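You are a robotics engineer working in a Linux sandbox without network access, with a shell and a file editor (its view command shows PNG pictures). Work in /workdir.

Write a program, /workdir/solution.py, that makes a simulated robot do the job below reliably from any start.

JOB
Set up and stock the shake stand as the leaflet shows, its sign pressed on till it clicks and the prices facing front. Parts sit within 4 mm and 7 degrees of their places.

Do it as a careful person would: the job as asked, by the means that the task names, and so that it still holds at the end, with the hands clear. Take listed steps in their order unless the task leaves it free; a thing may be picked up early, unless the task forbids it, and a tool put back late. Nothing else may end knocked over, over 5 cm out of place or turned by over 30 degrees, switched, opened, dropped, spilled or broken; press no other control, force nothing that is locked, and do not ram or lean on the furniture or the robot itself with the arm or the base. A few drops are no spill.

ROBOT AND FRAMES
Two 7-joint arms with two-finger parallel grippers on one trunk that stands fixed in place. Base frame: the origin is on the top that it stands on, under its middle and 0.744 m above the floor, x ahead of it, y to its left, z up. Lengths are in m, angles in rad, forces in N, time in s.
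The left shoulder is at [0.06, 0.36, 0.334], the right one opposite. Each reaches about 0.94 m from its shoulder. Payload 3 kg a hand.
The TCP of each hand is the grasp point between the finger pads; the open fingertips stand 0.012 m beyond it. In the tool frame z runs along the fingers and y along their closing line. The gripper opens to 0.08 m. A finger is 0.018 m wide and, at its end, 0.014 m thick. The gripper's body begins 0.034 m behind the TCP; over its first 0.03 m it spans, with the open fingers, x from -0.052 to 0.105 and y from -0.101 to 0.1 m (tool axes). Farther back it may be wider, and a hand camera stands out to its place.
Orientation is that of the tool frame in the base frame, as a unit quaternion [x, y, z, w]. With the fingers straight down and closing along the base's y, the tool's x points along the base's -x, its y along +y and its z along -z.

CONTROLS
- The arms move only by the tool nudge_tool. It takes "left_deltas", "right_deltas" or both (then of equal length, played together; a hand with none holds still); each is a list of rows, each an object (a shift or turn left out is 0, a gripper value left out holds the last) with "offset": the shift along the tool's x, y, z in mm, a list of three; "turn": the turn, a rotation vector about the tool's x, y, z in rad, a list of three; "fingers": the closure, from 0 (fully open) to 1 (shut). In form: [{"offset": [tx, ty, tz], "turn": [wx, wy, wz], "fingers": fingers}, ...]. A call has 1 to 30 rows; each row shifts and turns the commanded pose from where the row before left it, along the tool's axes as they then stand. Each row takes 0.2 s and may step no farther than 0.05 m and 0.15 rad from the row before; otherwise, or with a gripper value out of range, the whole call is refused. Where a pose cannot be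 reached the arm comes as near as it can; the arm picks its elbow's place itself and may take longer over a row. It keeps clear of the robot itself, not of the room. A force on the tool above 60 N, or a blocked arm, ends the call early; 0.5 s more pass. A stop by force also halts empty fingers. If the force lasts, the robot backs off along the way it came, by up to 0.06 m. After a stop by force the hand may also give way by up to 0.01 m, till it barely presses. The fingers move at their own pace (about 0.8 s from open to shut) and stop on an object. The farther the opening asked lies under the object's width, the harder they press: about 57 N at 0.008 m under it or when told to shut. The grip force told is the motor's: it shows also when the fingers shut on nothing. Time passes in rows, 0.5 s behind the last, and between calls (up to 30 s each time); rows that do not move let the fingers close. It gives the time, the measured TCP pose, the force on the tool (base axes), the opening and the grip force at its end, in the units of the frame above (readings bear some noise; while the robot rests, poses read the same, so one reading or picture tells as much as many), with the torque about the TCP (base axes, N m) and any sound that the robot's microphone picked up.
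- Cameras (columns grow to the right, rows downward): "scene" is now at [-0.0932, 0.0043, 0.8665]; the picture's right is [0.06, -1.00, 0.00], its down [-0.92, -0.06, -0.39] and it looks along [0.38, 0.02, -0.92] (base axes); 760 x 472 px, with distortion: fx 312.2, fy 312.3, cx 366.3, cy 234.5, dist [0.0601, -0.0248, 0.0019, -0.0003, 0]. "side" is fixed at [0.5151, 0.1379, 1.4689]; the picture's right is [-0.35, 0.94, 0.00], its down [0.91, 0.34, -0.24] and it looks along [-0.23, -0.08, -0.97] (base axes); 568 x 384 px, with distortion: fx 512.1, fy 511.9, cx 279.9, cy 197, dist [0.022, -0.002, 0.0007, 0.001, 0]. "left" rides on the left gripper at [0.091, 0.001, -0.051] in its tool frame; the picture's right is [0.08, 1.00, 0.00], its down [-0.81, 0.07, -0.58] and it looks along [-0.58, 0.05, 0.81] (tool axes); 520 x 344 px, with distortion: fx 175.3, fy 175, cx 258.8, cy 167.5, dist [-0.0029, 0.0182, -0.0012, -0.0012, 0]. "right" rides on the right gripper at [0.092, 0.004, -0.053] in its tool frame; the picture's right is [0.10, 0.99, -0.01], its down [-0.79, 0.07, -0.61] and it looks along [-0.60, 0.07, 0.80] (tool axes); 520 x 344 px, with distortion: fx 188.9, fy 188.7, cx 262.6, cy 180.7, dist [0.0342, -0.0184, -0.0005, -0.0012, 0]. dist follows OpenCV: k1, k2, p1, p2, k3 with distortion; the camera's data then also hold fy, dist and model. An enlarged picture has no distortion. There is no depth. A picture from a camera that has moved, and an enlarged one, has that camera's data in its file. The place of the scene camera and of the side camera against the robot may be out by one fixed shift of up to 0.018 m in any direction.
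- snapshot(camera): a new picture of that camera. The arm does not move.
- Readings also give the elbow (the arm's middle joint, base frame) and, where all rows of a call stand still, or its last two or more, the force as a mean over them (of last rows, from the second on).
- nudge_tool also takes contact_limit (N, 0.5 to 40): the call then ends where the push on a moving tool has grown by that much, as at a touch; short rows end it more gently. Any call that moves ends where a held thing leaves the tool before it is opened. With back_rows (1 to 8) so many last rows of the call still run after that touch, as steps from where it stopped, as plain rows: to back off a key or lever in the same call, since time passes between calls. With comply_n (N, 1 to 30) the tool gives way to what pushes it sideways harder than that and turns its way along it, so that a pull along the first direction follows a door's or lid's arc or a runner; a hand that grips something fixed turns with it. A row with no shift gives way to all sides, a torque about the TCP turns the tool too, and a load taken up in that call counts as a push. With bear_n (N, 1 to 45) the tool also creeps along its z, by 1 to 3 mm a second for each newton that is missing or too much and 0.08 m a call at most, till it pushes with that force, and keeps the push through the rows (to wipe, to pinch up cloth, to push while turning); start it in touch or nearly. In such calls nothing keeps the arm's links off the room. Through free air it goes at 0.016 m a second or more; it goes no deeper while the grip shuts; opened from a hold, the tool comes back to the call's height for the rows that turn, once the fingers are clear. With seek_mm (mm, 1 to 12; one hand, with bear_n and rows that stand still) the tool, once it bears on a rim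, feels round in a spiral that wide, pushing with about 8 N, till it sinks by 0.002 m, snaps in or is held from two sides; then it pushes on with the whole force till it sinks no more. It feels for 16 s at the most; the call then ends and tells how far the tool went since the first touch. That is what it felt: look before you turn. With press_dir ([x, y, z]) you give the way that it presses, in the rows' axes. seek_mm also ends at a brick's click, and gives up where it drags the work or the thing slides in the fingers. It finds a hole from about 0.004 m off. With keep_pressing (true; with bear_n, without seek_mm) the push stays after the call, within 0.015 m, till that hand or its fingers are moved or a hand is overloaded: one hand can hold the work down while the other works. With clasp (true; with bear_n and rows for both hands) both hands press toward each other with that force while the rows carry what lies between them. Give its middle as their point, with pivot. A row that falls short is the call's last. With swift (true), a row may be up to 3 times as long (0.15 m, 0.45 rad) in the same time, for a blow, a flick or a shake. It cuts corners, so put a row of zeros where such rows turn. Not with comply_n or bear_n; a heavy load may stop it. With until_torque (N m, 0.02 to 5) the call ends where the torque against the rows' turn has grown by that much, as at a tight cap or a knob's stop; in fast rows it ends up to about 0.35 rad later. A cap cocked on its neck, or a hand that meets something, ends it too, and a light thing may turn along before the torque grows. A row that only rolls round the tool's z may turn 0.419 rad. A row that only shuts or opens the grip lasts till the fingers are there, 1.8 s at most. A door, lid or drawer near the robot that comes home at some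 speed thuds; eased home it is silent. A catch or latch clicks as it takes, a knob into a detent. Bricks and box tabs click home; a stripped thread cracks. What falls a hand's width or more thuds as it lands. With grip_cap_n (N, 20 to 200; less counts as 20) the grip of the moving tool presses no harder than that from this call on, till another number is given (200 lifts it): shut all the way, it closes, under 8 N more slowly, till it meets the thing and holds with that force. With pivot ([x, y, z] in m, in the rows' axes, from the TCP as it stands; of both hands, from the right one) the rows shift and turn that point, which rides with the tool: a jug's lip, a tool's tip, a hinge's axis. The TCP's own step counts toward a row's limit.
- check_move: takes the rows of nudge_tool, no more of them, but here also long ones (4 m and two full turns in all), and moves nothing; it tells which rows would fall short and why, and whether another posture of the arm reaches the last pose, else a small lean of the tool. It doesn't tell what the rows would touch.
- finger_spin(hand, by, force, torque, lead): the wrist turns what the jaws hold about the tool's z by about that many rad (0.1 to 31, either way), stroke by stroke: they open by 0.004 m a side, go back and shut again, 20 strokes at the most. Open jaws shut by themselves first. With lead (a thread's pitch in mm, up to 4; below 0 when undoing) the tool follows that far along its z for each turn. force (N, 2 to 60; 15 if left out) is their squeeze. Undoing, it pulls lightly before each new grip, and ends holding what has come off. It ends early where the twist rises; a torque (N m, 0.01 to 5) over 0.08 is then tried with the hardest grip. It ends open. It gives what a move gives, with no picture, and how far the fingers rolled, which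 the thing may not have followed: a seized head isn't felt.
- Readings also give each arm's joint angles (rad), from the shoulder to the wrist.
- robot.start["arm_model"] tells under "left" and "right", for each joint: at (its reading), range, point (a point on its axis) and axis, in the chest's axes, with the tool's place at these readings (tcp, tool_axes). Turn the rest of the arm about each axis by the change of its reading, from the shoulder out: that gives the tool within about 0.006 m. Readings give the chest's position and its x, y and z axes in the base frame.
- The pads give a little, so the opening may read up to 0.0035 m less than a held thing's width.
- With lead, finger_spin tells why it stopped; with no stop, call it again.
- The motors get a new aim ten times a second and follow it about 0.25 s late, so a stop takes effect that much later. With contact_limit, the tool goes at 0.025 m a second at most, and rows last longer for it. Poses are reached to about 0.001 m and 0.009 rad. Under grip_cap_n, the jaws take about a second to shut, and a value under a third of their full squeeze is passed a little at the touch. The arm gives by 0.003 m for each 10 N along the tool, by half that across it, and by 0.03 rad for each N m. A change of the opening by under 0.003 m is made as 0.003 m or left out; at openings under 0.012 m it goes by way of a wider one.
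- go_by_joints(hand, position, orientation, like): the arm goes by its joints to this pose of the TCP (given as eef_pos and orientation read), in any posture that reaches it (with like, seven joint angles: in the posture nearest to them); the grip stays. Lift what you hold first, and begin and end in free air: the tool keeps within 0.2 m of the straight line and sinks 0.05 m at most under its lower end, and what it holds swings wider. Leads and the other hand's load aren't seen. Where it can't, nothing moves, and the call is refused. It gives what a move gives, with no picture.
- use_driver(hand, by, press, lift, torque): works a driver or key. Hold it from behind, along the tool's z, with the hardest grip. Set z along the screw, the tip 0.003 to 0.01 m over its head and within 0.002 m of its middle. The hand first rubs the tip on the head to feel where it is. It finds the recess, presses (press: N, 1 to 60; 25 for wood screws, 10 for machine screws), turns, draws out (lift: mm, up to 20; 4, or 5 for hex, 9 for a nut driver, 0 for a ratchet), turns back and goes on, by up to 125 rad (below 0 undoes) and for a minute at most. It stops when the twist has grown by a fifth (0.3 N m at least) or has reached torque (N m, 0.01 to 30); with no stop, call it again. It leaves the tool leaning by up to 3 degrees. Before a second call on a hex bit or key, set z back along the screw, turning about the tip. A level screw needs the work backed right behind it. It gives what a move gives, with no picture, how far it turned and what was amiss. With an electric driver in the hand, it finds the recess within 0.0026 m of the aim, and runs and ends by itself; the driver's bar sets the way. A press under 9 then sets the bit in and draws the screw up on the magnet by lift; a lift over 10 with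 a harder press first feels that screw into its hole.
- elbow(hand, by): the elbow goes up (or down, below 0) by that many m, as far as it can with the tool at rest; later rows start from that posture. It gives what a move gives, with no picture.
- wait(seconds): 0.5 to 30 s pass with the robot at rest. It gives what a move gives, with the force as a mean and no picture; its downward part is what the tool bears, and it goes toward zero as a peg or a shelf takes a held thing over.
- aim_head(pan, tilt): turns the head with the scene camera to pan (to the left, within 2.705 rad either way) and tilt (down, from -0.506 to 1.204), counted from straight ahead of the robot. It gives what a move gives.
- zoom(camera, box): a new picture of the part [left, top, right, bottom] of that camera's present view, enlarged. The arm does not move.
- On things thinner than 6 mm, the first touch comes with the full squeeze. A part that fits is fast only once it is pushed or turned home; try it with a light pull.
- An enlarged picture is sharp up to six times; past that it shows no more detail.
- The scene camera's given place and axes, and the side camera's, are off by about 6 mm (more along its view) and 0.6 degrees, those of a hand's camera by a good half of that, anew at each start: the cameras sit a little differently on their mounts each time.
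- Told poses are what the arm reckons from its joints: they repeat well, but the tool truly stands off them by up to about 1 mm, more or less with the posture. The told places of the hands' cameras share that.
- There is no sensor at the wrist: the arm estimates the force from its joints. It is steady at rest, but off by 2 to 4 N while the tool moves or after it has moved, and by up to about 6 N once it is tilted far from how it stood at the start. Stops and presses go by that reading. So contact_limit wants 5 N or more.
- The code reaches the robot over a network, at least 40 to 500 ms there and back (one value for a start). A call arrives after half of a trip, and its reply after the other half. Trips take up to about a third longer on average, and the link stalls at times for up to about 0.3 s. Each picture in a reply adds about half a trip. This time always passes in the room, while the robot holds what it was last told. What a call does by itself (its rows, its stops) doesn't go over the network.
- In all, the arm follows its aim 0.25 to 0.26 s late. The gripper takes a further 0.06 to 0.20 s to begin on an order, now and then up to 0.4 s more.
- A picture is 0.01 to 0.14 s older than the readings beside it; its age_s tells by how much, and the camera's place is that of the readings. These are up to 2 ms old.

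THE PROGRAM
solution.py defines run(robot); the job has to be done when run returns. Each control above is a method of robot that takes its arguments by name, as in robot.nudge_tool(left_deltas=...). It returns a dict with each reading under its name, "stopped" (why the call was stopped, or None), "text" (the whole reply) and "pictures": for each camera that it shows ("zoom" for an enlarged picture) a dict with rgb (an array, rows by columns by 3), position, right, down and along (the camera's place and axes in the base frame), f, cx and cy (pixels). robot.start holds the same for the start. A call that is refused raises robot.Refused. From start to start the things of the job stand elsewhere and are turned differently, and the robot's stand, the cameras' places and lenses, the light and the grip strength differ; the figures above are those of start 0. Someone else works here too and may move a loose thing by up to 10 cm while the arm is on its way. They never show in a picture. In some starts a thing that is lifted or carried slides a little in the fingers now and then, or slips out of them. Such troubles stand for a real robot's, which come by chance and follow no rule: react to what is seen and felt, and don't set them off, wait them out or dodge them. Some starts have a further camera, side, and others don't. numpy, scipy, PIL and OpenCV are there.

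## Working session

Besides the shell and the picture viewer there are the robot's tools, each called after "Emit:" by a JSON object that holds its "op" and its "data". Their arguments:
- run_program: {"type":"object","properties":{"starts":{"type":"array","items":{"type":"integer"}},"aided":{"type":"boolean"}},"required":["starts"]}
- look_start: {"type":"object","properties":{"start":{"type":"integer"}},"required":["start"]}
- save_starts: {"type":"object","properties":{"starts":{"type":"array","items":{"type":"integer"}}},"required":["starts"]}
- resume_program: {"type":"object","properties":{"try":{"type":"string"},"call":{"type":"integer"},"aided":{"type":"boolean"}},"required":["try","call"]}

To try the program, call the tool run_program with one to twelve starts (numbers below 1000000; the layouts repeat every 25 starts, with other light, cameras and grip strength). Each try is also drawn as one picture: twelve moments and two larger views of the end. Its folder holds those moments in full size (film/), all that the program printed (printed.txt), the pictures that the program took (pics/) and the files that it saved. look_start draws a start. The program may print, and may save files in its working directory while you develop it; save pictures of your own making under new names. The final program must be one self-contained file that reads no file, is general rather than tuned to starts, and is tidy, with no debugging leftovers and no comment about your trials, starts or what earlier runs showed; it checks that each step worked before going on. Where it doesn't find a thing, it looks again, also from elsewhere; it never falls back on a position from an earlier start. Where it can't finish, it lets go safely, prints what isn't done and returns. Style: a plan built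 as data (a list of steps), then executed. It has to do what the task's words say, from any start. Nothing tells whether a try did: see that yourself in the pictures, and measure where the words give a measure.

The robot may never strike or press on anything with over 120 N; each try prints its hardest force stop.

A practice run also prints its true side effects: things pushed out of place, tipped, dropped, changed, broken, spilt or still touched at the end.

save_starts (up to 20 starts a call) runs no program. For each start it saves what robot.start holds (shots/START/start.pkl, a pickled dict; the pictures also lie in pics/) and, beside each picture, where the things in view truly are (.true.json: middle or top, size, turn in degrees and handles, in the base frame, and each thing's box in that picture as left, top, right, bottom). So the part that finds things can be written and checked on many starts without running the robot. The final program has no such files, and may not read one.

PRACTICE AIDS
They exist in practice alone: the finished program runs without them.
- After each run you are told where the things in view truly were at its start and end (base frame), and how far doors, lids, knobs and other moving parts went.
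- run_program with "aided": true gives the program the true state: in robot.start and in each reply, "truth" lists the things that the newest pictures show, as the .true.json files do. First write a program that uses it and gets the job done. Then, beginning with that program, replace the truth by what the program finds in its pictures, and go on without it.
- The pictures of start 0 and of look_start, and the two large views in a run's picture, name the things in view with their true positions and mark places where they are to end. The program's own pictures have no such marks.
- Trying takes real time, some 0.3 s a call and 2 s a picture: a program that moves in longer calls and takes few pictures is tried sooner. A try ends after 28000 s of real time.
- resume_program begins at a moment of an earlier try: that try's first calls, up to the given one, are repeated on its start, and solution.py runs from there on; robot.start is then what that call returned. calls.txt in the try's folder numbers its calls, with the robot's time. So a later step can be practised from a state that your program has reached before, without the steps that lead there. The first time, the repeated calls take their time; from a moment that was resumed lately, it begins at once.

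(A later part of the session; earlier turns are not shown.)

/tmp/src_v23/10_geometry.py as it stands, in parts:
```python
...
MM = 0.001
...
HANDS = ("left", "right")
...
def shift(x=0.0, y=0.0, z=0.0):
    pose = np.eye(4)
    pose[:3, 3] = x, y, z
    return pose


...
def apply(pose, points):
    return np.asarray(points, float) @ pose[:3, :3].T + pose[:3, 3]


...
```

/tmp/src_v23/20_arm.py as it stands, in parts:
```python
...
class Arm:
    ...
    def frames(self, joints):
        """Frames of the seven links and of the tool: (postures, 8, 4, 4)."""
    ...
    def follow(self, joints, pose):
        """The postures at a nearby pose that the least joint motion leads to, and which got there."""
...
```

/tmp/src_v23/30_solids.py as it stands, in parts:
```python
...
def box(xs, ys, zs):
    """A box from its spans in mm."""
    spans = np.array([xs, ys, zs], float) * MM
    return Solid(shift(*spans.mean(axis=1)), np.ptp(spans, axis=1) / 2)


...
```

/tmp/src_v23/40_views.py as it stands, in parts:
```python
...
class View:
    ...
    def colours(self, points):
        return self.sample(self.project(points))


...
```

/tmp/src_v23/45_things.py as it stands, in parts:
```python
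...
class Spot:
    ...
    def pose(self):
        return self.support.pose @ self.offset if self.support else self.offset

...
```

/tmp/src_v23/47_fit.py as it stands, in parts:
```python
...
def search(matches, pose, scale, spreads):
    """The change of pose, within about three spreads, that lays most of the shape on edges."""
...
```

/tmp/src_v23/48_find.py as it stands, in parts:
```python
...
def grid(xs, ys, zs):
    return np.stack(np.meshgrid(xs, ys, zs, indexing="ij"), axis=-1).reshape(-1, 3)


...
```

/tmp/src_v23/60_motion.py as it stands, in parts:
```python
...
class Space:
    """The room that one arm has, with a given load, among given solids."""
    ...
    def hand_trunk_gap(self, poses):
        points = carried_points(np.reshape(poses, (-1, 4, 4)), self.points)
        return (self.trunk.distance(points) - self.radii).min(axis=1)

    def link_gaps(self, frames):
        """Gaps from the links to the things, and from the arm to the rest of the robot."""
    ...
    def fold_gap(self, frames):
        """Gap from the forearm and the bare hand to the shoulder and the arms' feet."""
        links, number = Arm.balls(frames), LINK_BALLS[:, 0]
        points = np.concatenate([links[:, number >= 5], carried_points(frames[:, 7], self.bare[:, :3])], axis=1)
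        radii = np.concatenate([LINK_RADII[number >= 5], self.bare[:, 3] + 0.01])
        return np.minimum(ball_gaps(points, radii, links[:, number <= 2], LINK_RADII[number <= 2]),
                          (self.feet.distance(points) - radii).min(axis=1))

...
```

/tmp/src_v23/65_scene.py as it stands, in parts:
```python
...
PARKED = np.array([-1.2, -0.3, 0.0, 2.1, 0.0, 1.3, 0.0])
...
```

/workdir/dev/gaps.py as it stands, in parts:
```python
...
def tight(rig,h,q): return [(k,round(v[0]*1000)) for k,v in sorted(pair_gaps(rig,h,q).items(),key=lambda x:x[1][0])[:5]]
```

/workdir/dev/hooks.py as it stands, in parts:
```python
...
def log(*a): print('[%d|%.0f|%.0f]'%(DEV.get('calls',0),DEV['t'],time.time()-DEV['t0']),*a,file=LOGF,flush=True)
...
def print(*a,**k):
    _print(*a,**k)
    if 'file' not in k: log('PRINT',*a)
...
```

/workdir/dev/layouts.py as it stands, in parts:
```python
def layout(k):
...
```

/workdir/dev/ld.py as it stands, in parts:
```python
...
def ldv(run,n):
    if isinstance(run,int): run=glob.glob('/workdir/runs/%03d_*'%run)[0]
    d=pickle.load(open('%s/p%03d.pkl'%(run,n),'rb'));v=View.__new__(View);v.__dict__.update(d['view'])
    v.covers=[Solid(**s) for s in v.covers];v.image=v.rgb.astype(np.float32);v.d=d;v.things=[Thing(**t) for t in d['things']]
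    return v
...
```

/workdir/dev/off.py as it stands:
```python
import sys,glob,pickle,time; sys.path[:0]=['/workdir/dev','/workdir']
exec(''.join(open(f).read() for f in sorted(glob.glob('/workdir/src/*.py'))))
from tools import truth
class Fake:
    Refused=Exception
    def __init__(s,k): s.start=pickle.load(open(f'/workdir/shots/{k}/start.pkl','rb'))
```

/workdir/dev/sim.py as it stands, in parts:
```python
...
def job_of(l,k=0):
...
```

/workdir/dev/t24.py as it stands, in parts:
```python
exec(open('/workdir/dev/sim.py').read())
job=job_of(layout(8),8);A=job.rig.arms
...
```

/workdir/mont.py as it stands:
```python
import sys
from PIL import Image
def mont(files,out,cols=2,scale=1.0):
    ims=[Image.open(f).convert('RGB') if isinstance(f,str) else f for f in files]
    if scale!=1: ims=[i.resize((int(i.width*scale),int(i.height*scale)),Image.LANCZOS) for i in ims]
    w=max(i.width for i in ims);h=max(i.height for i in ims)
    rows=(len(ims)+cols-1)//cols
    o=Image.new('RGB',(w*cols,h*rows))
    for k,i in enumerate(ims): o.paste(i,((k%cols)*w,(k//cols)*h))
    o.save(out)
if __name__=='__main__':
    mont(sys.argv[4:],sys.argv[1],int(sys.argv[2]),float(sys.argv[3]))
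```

View /workdir/v/a.png

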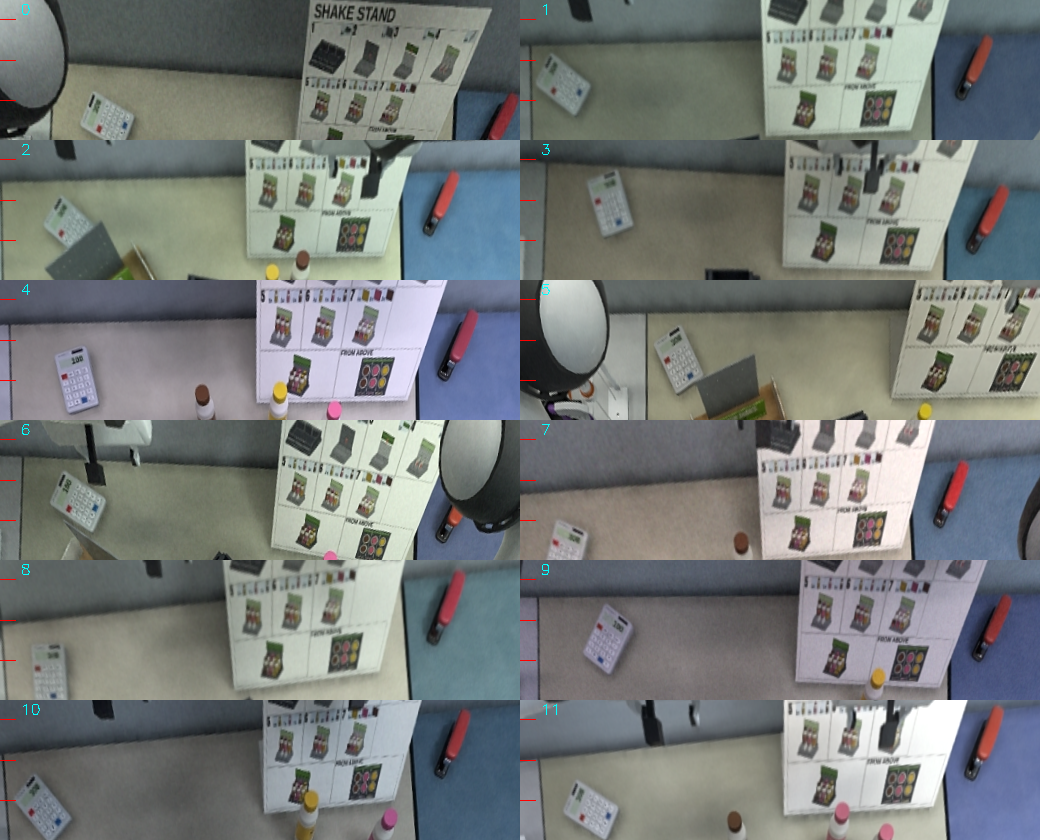

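```bash
cd /workdir && cut -c1-260 runs/025_start9/log.txt | sed -n 10,24p; echo; for r in 4 7; do awk '/SHOVE base/{f=1} f' runs/025_start$r/log.txt | cut -c1-200 | head -$((r==4?48:10)); echo; done
```

```text
[34|66|66]    ODD POSTURE left [1.714, -0.859, 0.122, 1.726, -1.159, 1.433, -0.89] [2.224, -1.199, -0.009, 1.528, -1.603, 1.552, -0.621] [1.45, -1.08, -0.316, 1.573, -0.787, 0.991, -0.808]
[40|80|73]    ODD POSTURE left [0.539, -0.721, 1.829, 2.827, -2.133, -0.229, 0.166] [0.26, -1.189, 1.898, 2.854, -2.326, -0.269, 0.51] [0.353, -1.044, 1.855, 2.857, -2.208, -0.265, 0.325]
[40|82|73]    ! go_by_joints stopped (left hand): the arm was blocked (arm near the robot's body) None
[40|82|73] PRINT find the parts and read the leaflet: the left arm was stopped: stopped (left hand): the arm was blocked (arm near the robot's body); the commanded pose is now the measured one
[42|86|80] hunt -> leaflet [('0.25', 237.0, 209.0), ('0.24', 413.0, 265.0), ('0.23', 212.0, 349.0)]
[44|96|90]    ODD POSTURE left [0.764, -1.133, 1.414, 2.061, -2.543, -0.305, 0.752] [0.993, -1.305, 0.954, 1.489, -2.385, -0.022, 0.511] [1.648, -0.419, 1.206, 1.754, -2.292, 0.707, -0.592]
[46|101|93]    ODD POSTURE left [1.07, -0.836, 0.777, 1.674, -2.447, 0.161, 0.536] [0.413, -1.306, 0.363, 1.566, -2.712, -0.426, 1.846] [2.149, -0.843, 0.293, 2.086, -2.021, 1.173, -0.051]
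[47|104|93]    REFUSED go_by_joints was refused: it found no way there; nothing moved left [2.149, -0.843, 0.293, 2.086, -2.021, 1.173, -0.051] [1.312, -0.707, 0.22, 2.09, -1.516, 1.205, -0.038]
[64|135|121] hunt -> leaflet [('0.22', 559.0, -477.0), ('0.21', 226.0, -371.0), ('0.20', 231.0, 358.0)]
[80|170|167] hunt -> leaflet [('0.22', 214.0, 350.0), ('0.22', 253.0, 431.0), ('0.21', 409.0, 335.0)]
[80|170|168] PRINT find the parts and read the leaflet: cannot find the leaflet
[96|210|191] hunt -> base [('0.78', 281.0, 95.0), ('0.49', 284.0, 121.0)]
[99|216|197] fit_support -> 20 0.97 ([277.0, 93.0, -5.0], -125) 0.967
[99|216|197] fit_support -> 20 0.84 ([283.0, 89.0, -5.0], 55) 0.966
[99|216|197] CRASH Traceback (most recent call last):

[83|143|366] shove SHOVE base
[89|185|385]   measure base [22] True 0.96/0.94 moved [0.7, 0.3, 0.0] [0.0, 0.0, -0.0] TRUE [-1.4, -0.4, -0.0] yaw 0.1 tilt 0
[92|191|389] grasp -> 0.0055 0.0053 45.1
[94|193|391]    ! nudge_tool stopped in row 1 (right hand): touch None
[97|197|395] hunt -> base [('0.88', 186.0, 41.0), ('0.54', 183.0, -12.0)]
[102|205|401] fit_support -> 23 0.18 ([327.0, -42.0, -7.0], -70) 1.015
[102|205|401] fit_support -> 23 0.14 ([325.0, -2.0, -7.0], 117) 1.020
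[105|209|405] fit_support -> 24 0.71 ([195.0, 34.0, -7.0], 90) 1.016
[105|209|405] fit_support -> 24 0.94 ([188.0, 34.0, -7.0], -90) 1.016
[105|209|405] carry_out ===== stand the back panel in the base
[105|209|405] sits -> False -
[105|209|406] next_move -> right panel None cost 1.03 grip 0.05 direct
[109|215|410]   measure rack [26] True 0.87/0.79 moved [0.8, 0.2, 0.0] [0.0, 0.0, 0.0] TRUE [-1.3, -1.6, 0.2] yaw 0.4 tilt 0
[109|215|410]   measure panel [25] True 0.75/0.40 moved [-3.0, -0.4, -0.3] [3.6, 0.0, -0.0] TRUE [1.1, -0.4, 0.5] yaw 0.4 tilt 3
[112|221|414] grasp -> 0.003 0.0030 45.3
[116|227|425]    ODD POSTURE right [0.215, 0.084, 0.59, 1.147, -0.349, 0.25, -0.492] [0.508, -0.045, 0.448, 1.906, -0.037, 0.375, -0.593] [0.297, -0.052, 0.656, 1.909, -0.007, 0.375, -0.614]
[119|232|429]   measure panel [27] True 0.92/0.93 moved [-2.3, -0.6, 0.9] [-0.2, -0.0, 0.2] TRUE [0.8, 0.4, 0.0] yaw 0.2 tilt 0
[120|232|430]   measure base [28] True 0.98/0.98 moved [0.5, 0.3, 0.0] [0.0, 0.0, -0.1] TRUE [-1.1, 0.0, -0.0] yaw 0.2 tilt 0
[122|237|436] lower -> True left [0.4, -0.0, 0.1] open 0.003 F [-0.3, 0.7, -1.1]
[124|241|439]   measure panel [] False 0.00/0.00 moved [0.0, 0.0, 0.0] [0.0, 0.0, 0.0] TRUE [0.7, -0.6, 68.5] yaw 0.2 tilt 0
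[133|251|448]   measure base [30, 32] True 0.96/0.95 moved [-0.1, 0.3, 0.0] [0.0, 0.0, -0.0] TRUE [-1.0, -0.3, -0.0] yaw 0.2 tilt 0
[133|251|448]   measure panel [29, 31] True 0.99/0.99 moved [0.2, -0.2, -0.3] [0.2, 0.0, -0.0] TRUE [-0.5, -0.6, -0.2] yaw 0.2 tilt 0
[133|251|448] sits -> True [0.5, 0.2]
[133|251|448] carry_out ===== press the sign on till it clicks
[133|251|448] sits -> False -
[133|251|449] next_move -> left sign None cost 0.96 grip 0.05 direct
[140|263|456]   measure rack [34] True 0.95/0.94 moved [-0.7, -0.7, 0.0] [0.0, 0.0, -0.1] TRUE [-0.6, -0.9, 0.2] yaw 0.4 tilt 0
[140|263|456]   measure sign [33] True 0.91/0.92 moved [1.6, 0.1, 0.1] [0.3, -0.0, -0.0] TRUE [-2.7, -0.4, -0.4] yaw 0.4 tilt 0
[144|268|459] PRINT press the sign on till it clicks: the fingers did not get the sign
[161|294|475] hunt -> base [('0.86', 190.0, 35.0), ('0.59', 194.0, 61.0)]
[164|298|479] fit_support -> 39 0.90 ([188.0, 35.0, -7.0], -90) 1.017
[164|298|480] fit_support -> 39 0.54 ([185.0, 35.0, -7.0], 90) 1.015
[164|298|480] hunt -> rack [('0.72', 259.0, 359.0), ('0.55', 270.0, 399.0)]
[167|303|485] fit_support -> 40 0.90 ([259.0, 367.0, -7.0], -106) 1.016
[167|303|486] fit_support -> 40 0.76 ([259.0, 367.0, -7.0], 74) 1.016
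[167|303|488] hunt -> bottle [('0.83', 380.0, 53.0), ('0.79', 424.0, -209.0), ('0.79', 456.0, 135.0), ('0.74', 454.0, -62.0), ('0.70', 111.0, -138.0), ('0.69', 327.0, -210.0), ('0.37', 626.0, -593.0),
[167|303|490] name_flavours -> (2, ([380.0, 51.0, -7.0], 0), [0.29, 0.21, -0.88]) (0, ([457.0, 136.0, -7.0], 0), [-0.4, -0.78, -1.06]) (1, ([424.0, -207.0, -7.0], 0), [0.32, -0.3, -0.01]) (2, ([463.0,
[167|303|490] sits -> False -
[167|303|491] next_move -> left sign None cost 0.99 grip 0.05 direct
[169|311|495]    REFUSED go_by_joints was refused: it found no way there; nothing moved left [0.379, -0.133, -0.024, 2.69, 1.23, 0.597, -0.398] [0.747, 0.034, -0.347, 2.871, 2.563, -0.3, -0.897]
[170|311|496]    ODD POSTURE left [0.379, -0.133, -0.024, 2.69, 1.23, 0.597, -0.398] [0.563, -0.049, -0.186, 2.781, 1.896, 0.149, -0.647] [0.38, -0.049, -0.005, 2.784, 1.897, 0.161, -0.648]
[171|312|496]    REFUSED go_by_joints was refused: it found no way there; nothing moved left [0.38, -0.049, -0.005, 2.784, 1.897, 0.161, -0.648] [0.747, 0.034, -0.347, 2.871, 2.563, -0.3, -0.897]
[172|312|496]    ODD POSTURE left [0.38, -0.049, -0.005, 2.784, 1.897, 0.161, -0.648] [0.563, -0.007, -0.176, 2.828, 2.23, -0.069, -0.772] [0.365, -0.009, 0.017, 2.826, 2.241, -0.07, -0.787]
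[173|314|497]    REFUSED go_by_joints was refused: it found no way there; nothing moved left [0.365, -0.009, 0.017, 2.826, 2.241, -0.07, -0.787] [0.747, 0.034, -0.347, 2.871, 2.563, -0.3, -0.897]
[177|317|499]   measure rack [42] True 0.92/0.86 moved [0.4, 0.5, 0.0] [0.0, 0.0, -0.1] TRUE [-0.6, -0.9, 0.2] yaw 0.4 tilt 0
[177|317|499]   measure sign [41] True 0.93/0.85 moved [-0.0, -0.1, -0.0] [0.1, -0.0, 0.1] TRUE [-2.6, -0.3, -0.3] yaw 0.4 tilt 0
[180|323|504] grasp -> 0.0036 0.0041 45.5
[183|326|508]    REFUSED go_by_joints was refused: it found no way there; nothing moved left [0.278, 0.028, 0.14, 2.88, 2.505, -0.3, -0.829] [0.517, -0.316, 0.217, 2.812, 1.422, 0.308, -0.796]

[75|150|287] shove SHOVE base
[81|192|306]   measure base [22] True 0.93/0.81 moved [-0.4, -0.1, 0.0] [0.0, 0.0, -0.1] TRUE [0.6, -0.4, 0.3] yaw 0.1 tilt 0
[84|202|311] grasp -> 0.0058 0.0055 58.8
[86|204|313]    ! nudge_tool stopped in row 2 (right hand): touch None
[87|206|315]    ! nudge_tool stopped in row 2 (right hand): touch None
[89|210|318] hunt -> base [('0.73', 290.0, 183.0), ('0.63', 291.0, 165.0)]
[95|223|327] fit_support -> 23 0.19 ([319.0, 175.0, -4.0], -52) 1.061
[95|223|327] fit_support -> 23 0.20 ([310.0, 186.0, -4.0], 123) 1.058
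[98|227|331] fit_support -> 24 0.75 ([297.0, 177.0, -4.0], 94) 1.059
[98|227|331] fit_support -> 24 0.97 ([289.0, 177.0, -4.0], -86) 1.058
```

```bash
cd /workdir && cat dev/gaps.py | head -40; cat > dev/t25.py <<'EOF'
exec(open('/workdir/dev/sim.py').read())
import re
job=job_of(layout(8),8);A=job.rig.arms
np.set_printoptions(precision=2,suppress=True,linewidth=200)
print(A['left'].low,A['left'].high)
SP={h:Space(job.rig,h,[box((0,1),(0,1),(-900,-899))],(),PARKED) for h in HANDS}
def info(h,q):
    s=SP[h];F=s.arm.frames(np.array(q));T=F[0,7]
    return np.array([s.fold_gap(F)[0],s.link_gaps(F)[1][0],s.hand_trunk_gap(T)[0]])*1000,T
seen=set()
for f in sorted(glob.glob('runs/0[2-9]*/log.txt')):
    for l in open(f):
        m=re.search(r'REFUSED.* (left|right) (\[.*?\]) (\[.*?\])',l)
        if m and m[3] not in seen:
            seen.add(m[3]);g,T=info(m[1],eval(m[3]));print('REF',f[5:17],m[1][0],np.array(eval(m[3])),g.round(),T[:3,3],T[:3,2])
        m=re.search(r'ODD POSTURE (left|right) (\[.*?\]) (\[.*?\]) (\[.*?\])',l)
        if m and np.abs(np.subtract(eval(m[3]),eval(m[4])))[[1,3,4,5]].max()>0.15:
            g,T=info(m[1],eval(m[3]));print('ODD',f[5:17],m[1][0],np.array(eval(m[3])),g.round(),np.array(eval(m[4])),info(m[1],eval(m[4]))[0].round())
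R=[]
for f in sorted(glob.glob('runs/0[2-9]*/swings.txt')):
    for l in open(f):
        m=re.search(r'(left|right) (\[.*?\]) (\[.*?\])',l);R.append((*info(m[1],eval(m[2]))[0],*eval(m[2])))
R=np.array(R);print(len(R))
for c in range(3): print(R[np.argsort(R[:,c])[:6]])
EOF
python dev/t25.py
```

```text
def pair_gaps(rig,h,q,other=None):
    arm=rig.arms[h];F=arm.frames(np.array(q));L=Arm.balls(F);n=LINK_BALLS[:,0];o={}
    hb=np.concatenate([HAND_BALLS,finger_balls(0.08)]);H=carried_points(F[:,7],hb[:,:3])
    G={k:(L[:,n==k],LINK_RADII[n==k]) for k in range(1,8)};G[8]=(H,hb[:,3])
    S=trunk_solids(rig.arms.values());own,oth=(S[3:7],S[7:]) if h=='left' else (S[7:],S[3:7])
    for a in range(3,9):
        for b in range(1,a-2): o['%d-%d'%(a,b)]=ball_gaps(*G[a],*G[b])
        for nm,s in(('pole',S[:3]),('own',own),('oth',oth)): o['%d-%s'%(a,nm)]=(Obstacles(s).distance(G[a][0])-G[a][1]).min(1)
    o['7-5']=ball_gaps(*G[7],*G[5])
    return o
def tight(rig,h,q): return [(k,round(v[0]*1000)) for k,v in sorted(pair_gaps(rig,h,q).items(),key=lambda x:x[1][0])[:5]]
[-2.86 -1.73 -2.86  0.1  -2.86 -0.58 -3.65] [2.86 1.73 2.86 3.04 2.86 3.12 2.08]
REF 022_start1/l l [-0.01 -0.16  0.22  2.64  1.44  0.28 -1.23] [111. 111. 277.] [0.53 0.29 0.23] [ 0.5  -0.35 -0.79]
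REF 022_start1/l r [-0.05 -1.21 -0.15  2.89 -0.73 -0.09  0.92] [ 80.  80. 328.] [ 0.39 -0.36  0.63] [ 1.   -0.04 -0.03]
ODD 022_start1/l r [-0.05 -1.21 -0.15  2.89 -0.73 -0.09  0.92] [ 80.  80. 328.] [ 0.31 -1.05  0.14  2.63  1.74 -0.42 -1.28] [113. 113. 328.]
ODD 022_start1/l r [ 0.34 -0.88  0.32  2.74  0.23 -0.3   0.13] [100. 100. 355.] [ 0.6  -0.77  0.32  2.62  1.05 -0.41 -0.67] [114. 114. 356.]
REF 022_start105 r [ 1.09  0.8   0.45  1.83 -0.97  2.15  0.51] [31. 31. 82.] [0.26 0.03 0.15] [ 0.6  -0.8  -0.01]
ODD 022_start105 l [ 0.73 -0.86 -0.11  2.89  2.57 -0.3  -3.02] [ 71.  71. 135.] [ 0.79 -0.88 -0.1   2.92  2.42 -0.32 -2.83] [ 68.  68. 135.]
ODD 022_start106 r [-0.04 -0.75  0.9   1.92 -0.11  1.27 -0.02] [176.  56. 277.] [ 0.14 -0.61  0.84  1.91 -0.29  1.3   0.12] [177.  83. 277.]
ODD 022_start106 r [-0.04 -0.75  0.9   1.92 -0.11  1.27 -0.02] [176.  56. 277.] [ 0.15 -0.61  0.83  1.91 -0.29  1.3   0.12] [177.  83. 277.]
ODD 022_start106 r [-0.04 -0.75  0.91  1.92 -0.11  1.27 -0.02] [176.  56. 278.] [ 0.14 -0.61  0.84  1.91 -0.29  1.31  0.12] [177.  82. 277.]
ODD 022_start106 r [-0.04 -0.75  0.91  1.92 -0.1   1.27 -0.02] [176.  56. 278.] [ 0.14 -0.61  0.84  1.91 -0.29  1.3   0.12] [177.  82. 276.]
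REF 025_start4/l l [ 0.75  0.03 -0.35  2.87  2.56 -0.3  -0.9 ] [29. 39. 39.] [0.26 0.36 0.1 ] [ 0.05  0.17 -0.98]
REF 025_start4/l l [ 0.52 -0.32  0.22  2.81  1.42  0.31 -0.8 ] [ 92.  92. 225.] [0.39 0.11 0.22] [ 0.24 -0.54 -0.81]
REF 025_start7/l l [-0.19 -0.34  0.28  2.82  1.56  0.32 -1.32] [ 91.  91. 216.] [0.47 0.36 0.23] [ 0.55 -0.28 -0.78]
ODD 025_start7/l l [-0.63 -0.89  0.92  1.94 -1.41 -0.21  0.19] [175.  56. 431.] [-0.21 -0.55  0.83  1.94 -1.72  0.16  0.18] [175. 153. 430.]
REF 025_start7/l l [-0.02 -1.17  1.72  2.85 -2.29 -0.41  0.94] [36. 36. 47.] [0.2  0.17 0.11] [ 0.77  0.05 -0.64]
ODD 025_start8/l l [ 1.95 -1.4   0.42  2.89 -0.87  1.79 -0.91] [ 57.  57. 146.] [ 2.2  -1.3   0.3   2.86 -0.95  1.99 -0.77] [ 57.  67. 147.]
ODD 025_start8/l r [-0.04 -0.79  0.89  1.93 -0.17  1.38  0.17] [176.  51. 258.] [ 0.13 -0.65  0.83  1.92 -0.33  1.42  0.29] [176.  77. 258.]
REF 025_start8/l l [ 0.52 -0.44  0.32  2.79  0.3   0.62 -0.62] [ 94.  94. 222.] [0.33 0.07 0.25] [ 0.09 -0.15 -0.98]
REF 025_start8/l l [ 0.31 -0.17  0.28  2.79  1.43  0.13 -0.65] [ 94.  94. 230.] [0.43 0.19 0.18] [ 0.35 -0.33 -0.88]
ODD 025_start8/l l [ 0.77  0.44  0.44  1.79 -0.22  0.95 -1.84] [165.  86. 175.] [-0.33  0.01  0.33  1.95 -0.09  1.15 -0.92] [174. 150. 440.]
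ODD 025_start8/l l [ 0.77  0.44  0.44  1.79 -0.22  0.95 -1.84] [165.  86. 175.] [-0.29  0.02  0.35  1.97 -0.09  1.11 -0.95] [173. 151. 438.]
ODD 025_start8/l l [ 0.77  0.44  0.44  1.79 -0.22  0.95 -1.84] [165.  86. 175.] [-0.24  0.04  0.39  1.97 -0.1   1.08 -1.01] [173. 152. 438.]
ODD 025_start9/l l [ 2.22 -1.2  -0.01  1.53 -1.6   1.55 -0.62] [196. 136. 542.] [ 1.45 -1.08 -0.32  1.57 -0.79  0.99 -0.81] [194. 159. 542.]
ODD 025_start9/l l [ 0.99 -1.3   0.95  1.49 -2.38 -0.02  0.51] [197. 138. 364.] [ 1.65 -0.42  1.21  1.75 -2.29  0.71 -0.59] [186. 174. 364.]
ODD 025_start9/l l [ 0.41 -1.31  0.36  1.57 -2.71 -0.43  1.85] [195. 138.  76.] [ 2.15 -0.84  0.29  2.09 -2.02  1.17 -0.05] [164. 164.  76.]
REF 025_start9/l l [ 1.31 -0.71  0.22  2.09 -1.52  1.21 -0.04] [164.  53. 205.] [ 0.19 -0.01  0.81] [ 0.95 -0.28  0.14]
1052
[[ 27.8   27.8   24.78   0.39  -0.95   1.55   2.89  -2.26  -0.26  -0.57]
 [ 30.91  47.44  40.91   0.28   0.03   0.14   2.88   2.5   -0.3   -0.83]
 [ 30.95  41.53  40.95   0.68   0.04  -0.29   2.86   2.58  -0.3   -0.92]
 [ 31.73  31.73  51.52   0.54  -0.72   1.83   2.83  -2.13  -0.23   0.17]
 [ 33.52  33.52 142.33   0.61  -0.48   0.55   2.92  -2.61   0.29   0.47]
 [ 35.56  45.56  77.78   0.18  -0.73   0.15   2.86  -2.75  -0.54   1.42]]
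[[177.56 -23.83  42.52   0.4    0.3    1.26   1.9   -0.09   2.13   1.  ]
 [ 66.41  14.27  73.35   1.87  -0.71   0.04   2.91  -0.94   1.49  -0.88]
 [ 53.58  14.35  59.63   1.85  -0.55   0.03   2.96  -0.99   1.37  -0.71]
 [ 80.4   15.26  90.4    0.95   0.33   0.36   2.03   0.25   0.58  -1.01]
 [ 48.83  16.42  46.67   1.81  -0.33   0.03   2.96  -1.07   1.23  -0.52]
 [ 81.37  16.65  91.37   0.92   0.33   0.39   2.03   0.23   0.57  -1.  ]]
[[ 27.8   27.8   24.78   0.39  -0.95   1.55   2.89  -2.26  -0.26  -0.57]
 [121.71  25.63  25.89   0.11   1.     1.55   2.41  -1.27   1.64  -2.09]
 [122.06  32.41  37.39   0.03   0.93   1.71   2.39  -1.15   1.68  -2.16]
 [121.45  33.16  38.44   0.04   0.97   1.71   2.38  -1.16   1.73  -2.15]
 [ 30.91  47.44  40.91   0.28   0.03   0.14   2.88   2.5   -0.3   -0.83]
 [ 30.95  41.53  40.95   0.68   0.04  -0.29   2.86   2.58  -0.3   -0.92]]
```

```bash
cd /workdir && cat > /tmp/q.py <<'EOF'
exec(open('/workdir/dev/sim.py').read());exec(open('/workdir/dev/gaps.py').read())
job=job_of(layout(8),8);A=job.rig.arms
np.set_printoptions(precision=2,suppress=True,linewidth=200)
SP={h:Space(job.rig,h,[box((0,1),(0,1),(-900,-899))],(),PARKED) for h in HANDS}
def info(h,q):
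    s=SP[h];F=s.arm.frames(np.array(q));T=F[0,7]
    return np.array([s.fold_gap(F)[0],s.link_gaps(F)[1][0],s.hand_trunk_gap(T)[0]])*1000,T
for n in (80,88,90,96):
    v=ldv('runs/025_start8',n);q=np.array(v.d['state']['left_joint angles']);g,T=info('left',q);print(n,q,g.round(),T[:3,3]*1000,T[:3,2],T[:3,0])
    t=[t for t in v.things if t.kind=='ticket' and t.flavour==1][0]
    d=(np.array([0.221,0.299,0.001])-t.pose[:3,3]) if n>=90 else (np.array([0.221,0.299,0.035])-T[:3,3])
    for s in np.linspace(0,1,7)[1:]:
        (q,),(ok,)=A['left'].follow(q,shift(*d*s)@T);print('   ',(d*(1-s)*1000).round(),q,ok,info('left',q)[0].round(),tight(job.rig,'left',q))
EOF
python /tmp/q.py; grep -n "" runs/025_start9/swings.txt | sed -n 5,20p
```

```text
80 [-0.67  0.22  1.14  2.76  2.7  -0.4  -2.25] [35. 60. 45.] [250.24 287.39  95.01] [-0.09  0.   -1.  ] [-1.   -0.    0.09]
    [-24.  10. -50.] [-0.58  0.24  1.08  2.78  2.64 -0.36 -2.17] True [30. 60. 40.] [('7-5', 20), ('8-own', 40), ('6-2', 60), ('8-5', 76), ('7-2', 86)]
    [-19.   8. -40.] [-0.49  0.25  1.    2.8   2.58 -0.33 -2.09] True [25. 61. 35.] [('7-5', 20), ('8-own', 35), ('6-2', 61), ('8-5', 74), ('7-2', 92)]
    [-15.   6. -30.] [-0.39  0.26  0.92  2.83  2.52 -0.29 -2.  ] True [20. 64. 30.] [('7-5', 20), ('8-own', 30), ('6-2', 64), ('8-5', 70), ('5-2', 90)]
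    [-10.   4. -20.] [-0.27  0.27  0.83  2.85  2.45 -0.24 -1.9 ] True [15. 70. 25.] [('7-5', 20), ('8-own', 25), ('8-5', 67), ('6-2', 70), ('5-2', 87)]
    [ -5.   2. -10.] [-0.12  0.27  0.71  2.87  2.37 -0.19 -1.79] True [10. 78. 20.] [('7-5', 20), ('8-own', 20), ('8-5', 63), ('6-2', 78), ('7-own', 82)]
    [-0.  0. -0.] [ 0.08  0.27  0.55  2.9   2.3  -0.12 -1.68] True [ 5. 77. 15.] [('8-own', 15), ('7-5', 20), ('8-5', 59), ('7-own', 77), ('5-2', 81)]
88 [-0.05  0.09  0.56  2.73  2.8  -0.27  0.84] [ 97.  97. 124.] [287.91 272.99  94.53] [ 0.09 -0.   -1.  ] [1.   0.01 0.09]
    [-56.  22. -50.] [ 0.03  0.1   0.52  2.78  2.72 -0.22  0.97] True [ 91.  91. 112.] [('7-5', 20), ('8-5', 72), ('6-2', 91), ('5-2', 95), ('6-own', 110)]
    [-45.  17. -40.] [ 0.18  0.1   0.43  2.83  2.59 -0.17  1.16] True [ 87.  87. 100.] [('7-5', 20), ('8-5', 70), ('6-2', 87), ('5-2', 89), ('6-own', 97)]
    [-33.  13. -30.] [ 0.56  0.1   0.13  2.9   2.43 -0.1   1.42] True [78. 78. 88.] [('7-5', 20), ('8-5', 61), ('6-1', 78), ('5-2', 81), ('6-own', 85)]
    [-22.   9. -20.] [ 0.94  0.13 -0.24  2.91  2.51 -0.04  1.35] True [51. 51. 76.] [('7-5', 20), ('6-1', 51), ('8-5', 63), ('6-own', 72), ('8-own', 76)]
    [-11.   4. -10.] [ 1.06  0.17 -0.37  2.93  2.61  0.02  1.25] True [35. 35. 64.] [('7-5', 20), ('6-1', 35), ('6-own', 58), ('8-own', 64), ('7-own', 65)]
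    [-0.  0. -0.] [ 1.13  0.22 -0.42  2.94  2.67  0.07  1.2 ] True [25. 25. 51.] [('7-5', 20), ('6-1', 25), ('6-own', 44), ('8-own', 51), ('7-own', 53)]
90 [-0.75  0.26  1.24  2.77  2.62 -0.41 -2.14] [37. 57. 47.] [251.87 287.18  94.85] [-0.08 -0.   -1.  ] [-1.   -0.01  0.08]
    [-24.  10. -50.] [-0.66  0.27  1.17  2.79  2.56 -0.37 -2.08] True [32. 57. 42.] [('7-5', 20), ('8-own', 42), ('6-2', 57), ('8-5', 73), ('7-2', 84)]
    [-19.   8. -40.] [-0.57  0.27  1.09  2.81  2.51 -0.33 -2.  ] True [27. 58. 37.] [('7-5', 20), ('8-own', 37), ('6-2', 58), ('8-5', 70), ('7-2', 90)]
    [-15.   6. -30.] [-0.46  0.28  1.    2.84  2.44 -0.29 -1.91] True [21. 61. 31.] [('7-5', 20), ('8-own', 31), ('6-2', 61), ('8-5', 67), ('5-2', 88)]
    [-10.   4. -20.] [-0.34  0.28  0.91  2.86  2.37 -0.24 -1.82] True [16. 66. 26.] [('7-5', 20), ('8-own', 26), ('8-5', 64), ('6-2', 66), ('5-2', 86)]
    [ -5.   2. -10.] [-0.18  0.27  0.78  2.89  2.3  -0.19 -1.7 ] True [11. 75. 21.] [('7-5', 20), ('8-own', 21), ('8-5', 60), ('6-2', 75), ('5-2', 82)]
    [-0.  0. -0.] [ 0.05  0.26  0.59  2.92  2.22 -0.12 -1.58] True [ 6. 78. 16.] [('8-own', 16), ('7-5', 20), ('8-5', 56), ('7-own', 78), ('5-2', 79)]
96 [-0.64  0.25  1.11  2.74  2.69 -0.42 -2.23] [40. 69. 50.] [253.31 286.49  94.24] [-0.1   0.   -0.99] [-0.99 -0.02  0.1 ]
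    [-24.  10. -50.] [-0.57  0.26  1.05  2.76  2.64 -0.38 -2.17] True [35. 68. 45.] [('7-5', 20), ('8-own', 45), ('6-2', 68), ('8-5', 76), ('7-2', 92)]
    [-19.   8. -40.] [-0.49  0.28  0.99  2.78  2.58 -0.35 -2.09] True [30. 69. 40.] [('7-5', 20), ('8-own', 40), ('6-2', 69), ('8-5', 74), ('5-2', 95)]
    [-15.   6. -30.] [-0.4   0.29  0.91  2.8   2.52 -0.31 -2.02] True [25. 71. 35.] [('7-5', 20), ('8-own', 35), ('8-5', 71), ('6-2', 71), ('5-2', 93)]
    [-10.   4. -20.] [-0.3   0.29  0.83  2.82  2.46 -0.26 -1.93] True [20. 75. 30.] [('7-5', 20), ('8-own', 30), ('8-5', 68), ('6-2', 75), ('5-2', 90)]
    [ -5.   2. -10.] [-0.17  0.3   0.73  2.85  2.4  -0.22 -1.84] True [14. 81. 24.] [('7-5', 20), ('8-own', 24), ('8-5', 65), ('6-2', 81), ('5-2', 87)]
    [-0.  0. -0.] [-0.02  0.3   0.6   2.87  2.34 -0.16 -1.75] True [ 9. 82. 19.] [('8-own', 19), ('7-5', 20), ('8-5', 61), ('7-own', 82), ('5-2', 85)]
5:right [-0.396, -0.302, 0.065, 2.087, 0.105, 1.484, 0.253] [-1.2, -0.3, 0.0, 2.1, 0.0, 1.3, 0.0] 2.3
6:left [-1.183, -0.298, -0.016, 2.098, -0.002, 1.304, 0.003] [-0.479, -0.635, 0.284, 2.311, 0.075, 1.786, -0.273] 2.2
7:left [-0.461, -0.632, 0.272, 2.311, 0.068, 1.787, -0.267] [0.064, -0.243, 0.486, 1.977, 0.286, 1.687, 0.51] 2.6
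8:left [0.068, -0.243, 0.482, 1.977, 0.288, 1.684, 0.511] [0.181, -0.14, 0.197, 2.358, 0.449, 1.347, 0.992] 13.2
9:left [0.168, -0.138, 0.209, 2.354, 0.45, 1.351, 0.99] [0.295, 0.066, 0.368, 2.313, 0.175, 1.251, 1.164] 3.4
10:left [0.3, 0.066, 0.365, 2.313, 0.171, 1.251, 1.164] [0.308, 0.192, 0.358, 2.343, 0.142, 1.099, 1.173] 1.2
11:left [0.309, 0.19, 0.36, 2.344, 0.14, 1.098, 1.173] [0.296, 0.064, 0.37, 2.314, 0.173, 1.25, 1.164] 2.0
12:left [0.302, 0.061, 0.365, 2.316, 0.175, 1.248, 1.166] [0.311, 0.044, 0.503, 2.301, 0.124, 1.29, -1.688] 4.9
13:left [0.316, 0.047, 0.497, 2.299, 0.124, 1.293, -1.686] [0.328, 0.171, 0.489, 2.338, 0.072, 1.136, -1.659] 1.2
14:left [0.325, 0.175, 0.49, 2.335, 0.072, 1.141, -1.655] [1.274, -0.512, 0.24, 1.932, -0.766, 1.347, -1.138] 6.1
15:left [1.267, -0.515, 0.244, 1.932, -0.761, 1.344, -1.14] [1.745, -0.857, 0.117, 1.73, -1.182, 1.448, -0.88] 1.8
16:left [1.714, -0.859, 0.122, 1.726, -1.159, 1.433, -0.89] [2.224, -1.199, -0.009, 1.528, -1.603, 1.552, -0.621] 1.7
17:left [1.45, -1.08, -0.316, 1.573, -0.787, 0.991, -0.808] [1.356, -0.936, 0.562, 1.153, -0.486, 1.519, -0.997] 2.5
18:left [1.328, -0.953, 0.543, 1.161, -0.447, 1.503, -1.016] [1.262, -0.793, 1.439, 0.734, -0.184, 2.047, -1.185] 2.4
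19:left [1.269, -0.805, 1.414, 0.747, -0.166, 2.037, -1.194] [0.895, -0.759, 1.632, 1.78, -1.173, 0.907, -0.489] 2.8
20:left [0.895, -0.777, 1.62, 1.782, -1.154, 0.895, -0.496] [0.708, -0.745, 1.735, 2.298, -1.667, 0.336, -0.14] 2.6
```

```bash
cd /workdir && cat > /tmp/q.py <<'EOF'
exec(open('/workdir/dev/ld.py').read())
ims=[]
for run,n in (('runs/025_start8',87),('runs/025_start8',89),):
    v=ldv(run,n);R=[t for t in v.things if t.kind=='rack'][0];s=v.d['scale']
    g=apply(R.pose,s*MM*grid(np.linspace(-160,160,960),np.linspace(80,-80,480),[18])).reshape(960,480,3).transpose(1,0,2)
    a=v.colours(g);a=np.clip(a*230/np.percentile(a,99),0,255).astype(np.uint8).copy()
    for x in range(-160,161,10): cv2.line(a,((x+160)*3,0),((x+160)*3,6 if x%50 else 14),(255,0,0))
    for y in range(-80,81,10): cv2.line(a,(0,(80-y)*3),(6 if y%50 else 14,(80-y)*3),(255,0,0))
    ims.append(Image.fromarray(a))
mont(ims,'v/a.png',1)
EOF
python /tmp/q.py
```

```text
(no output)
```

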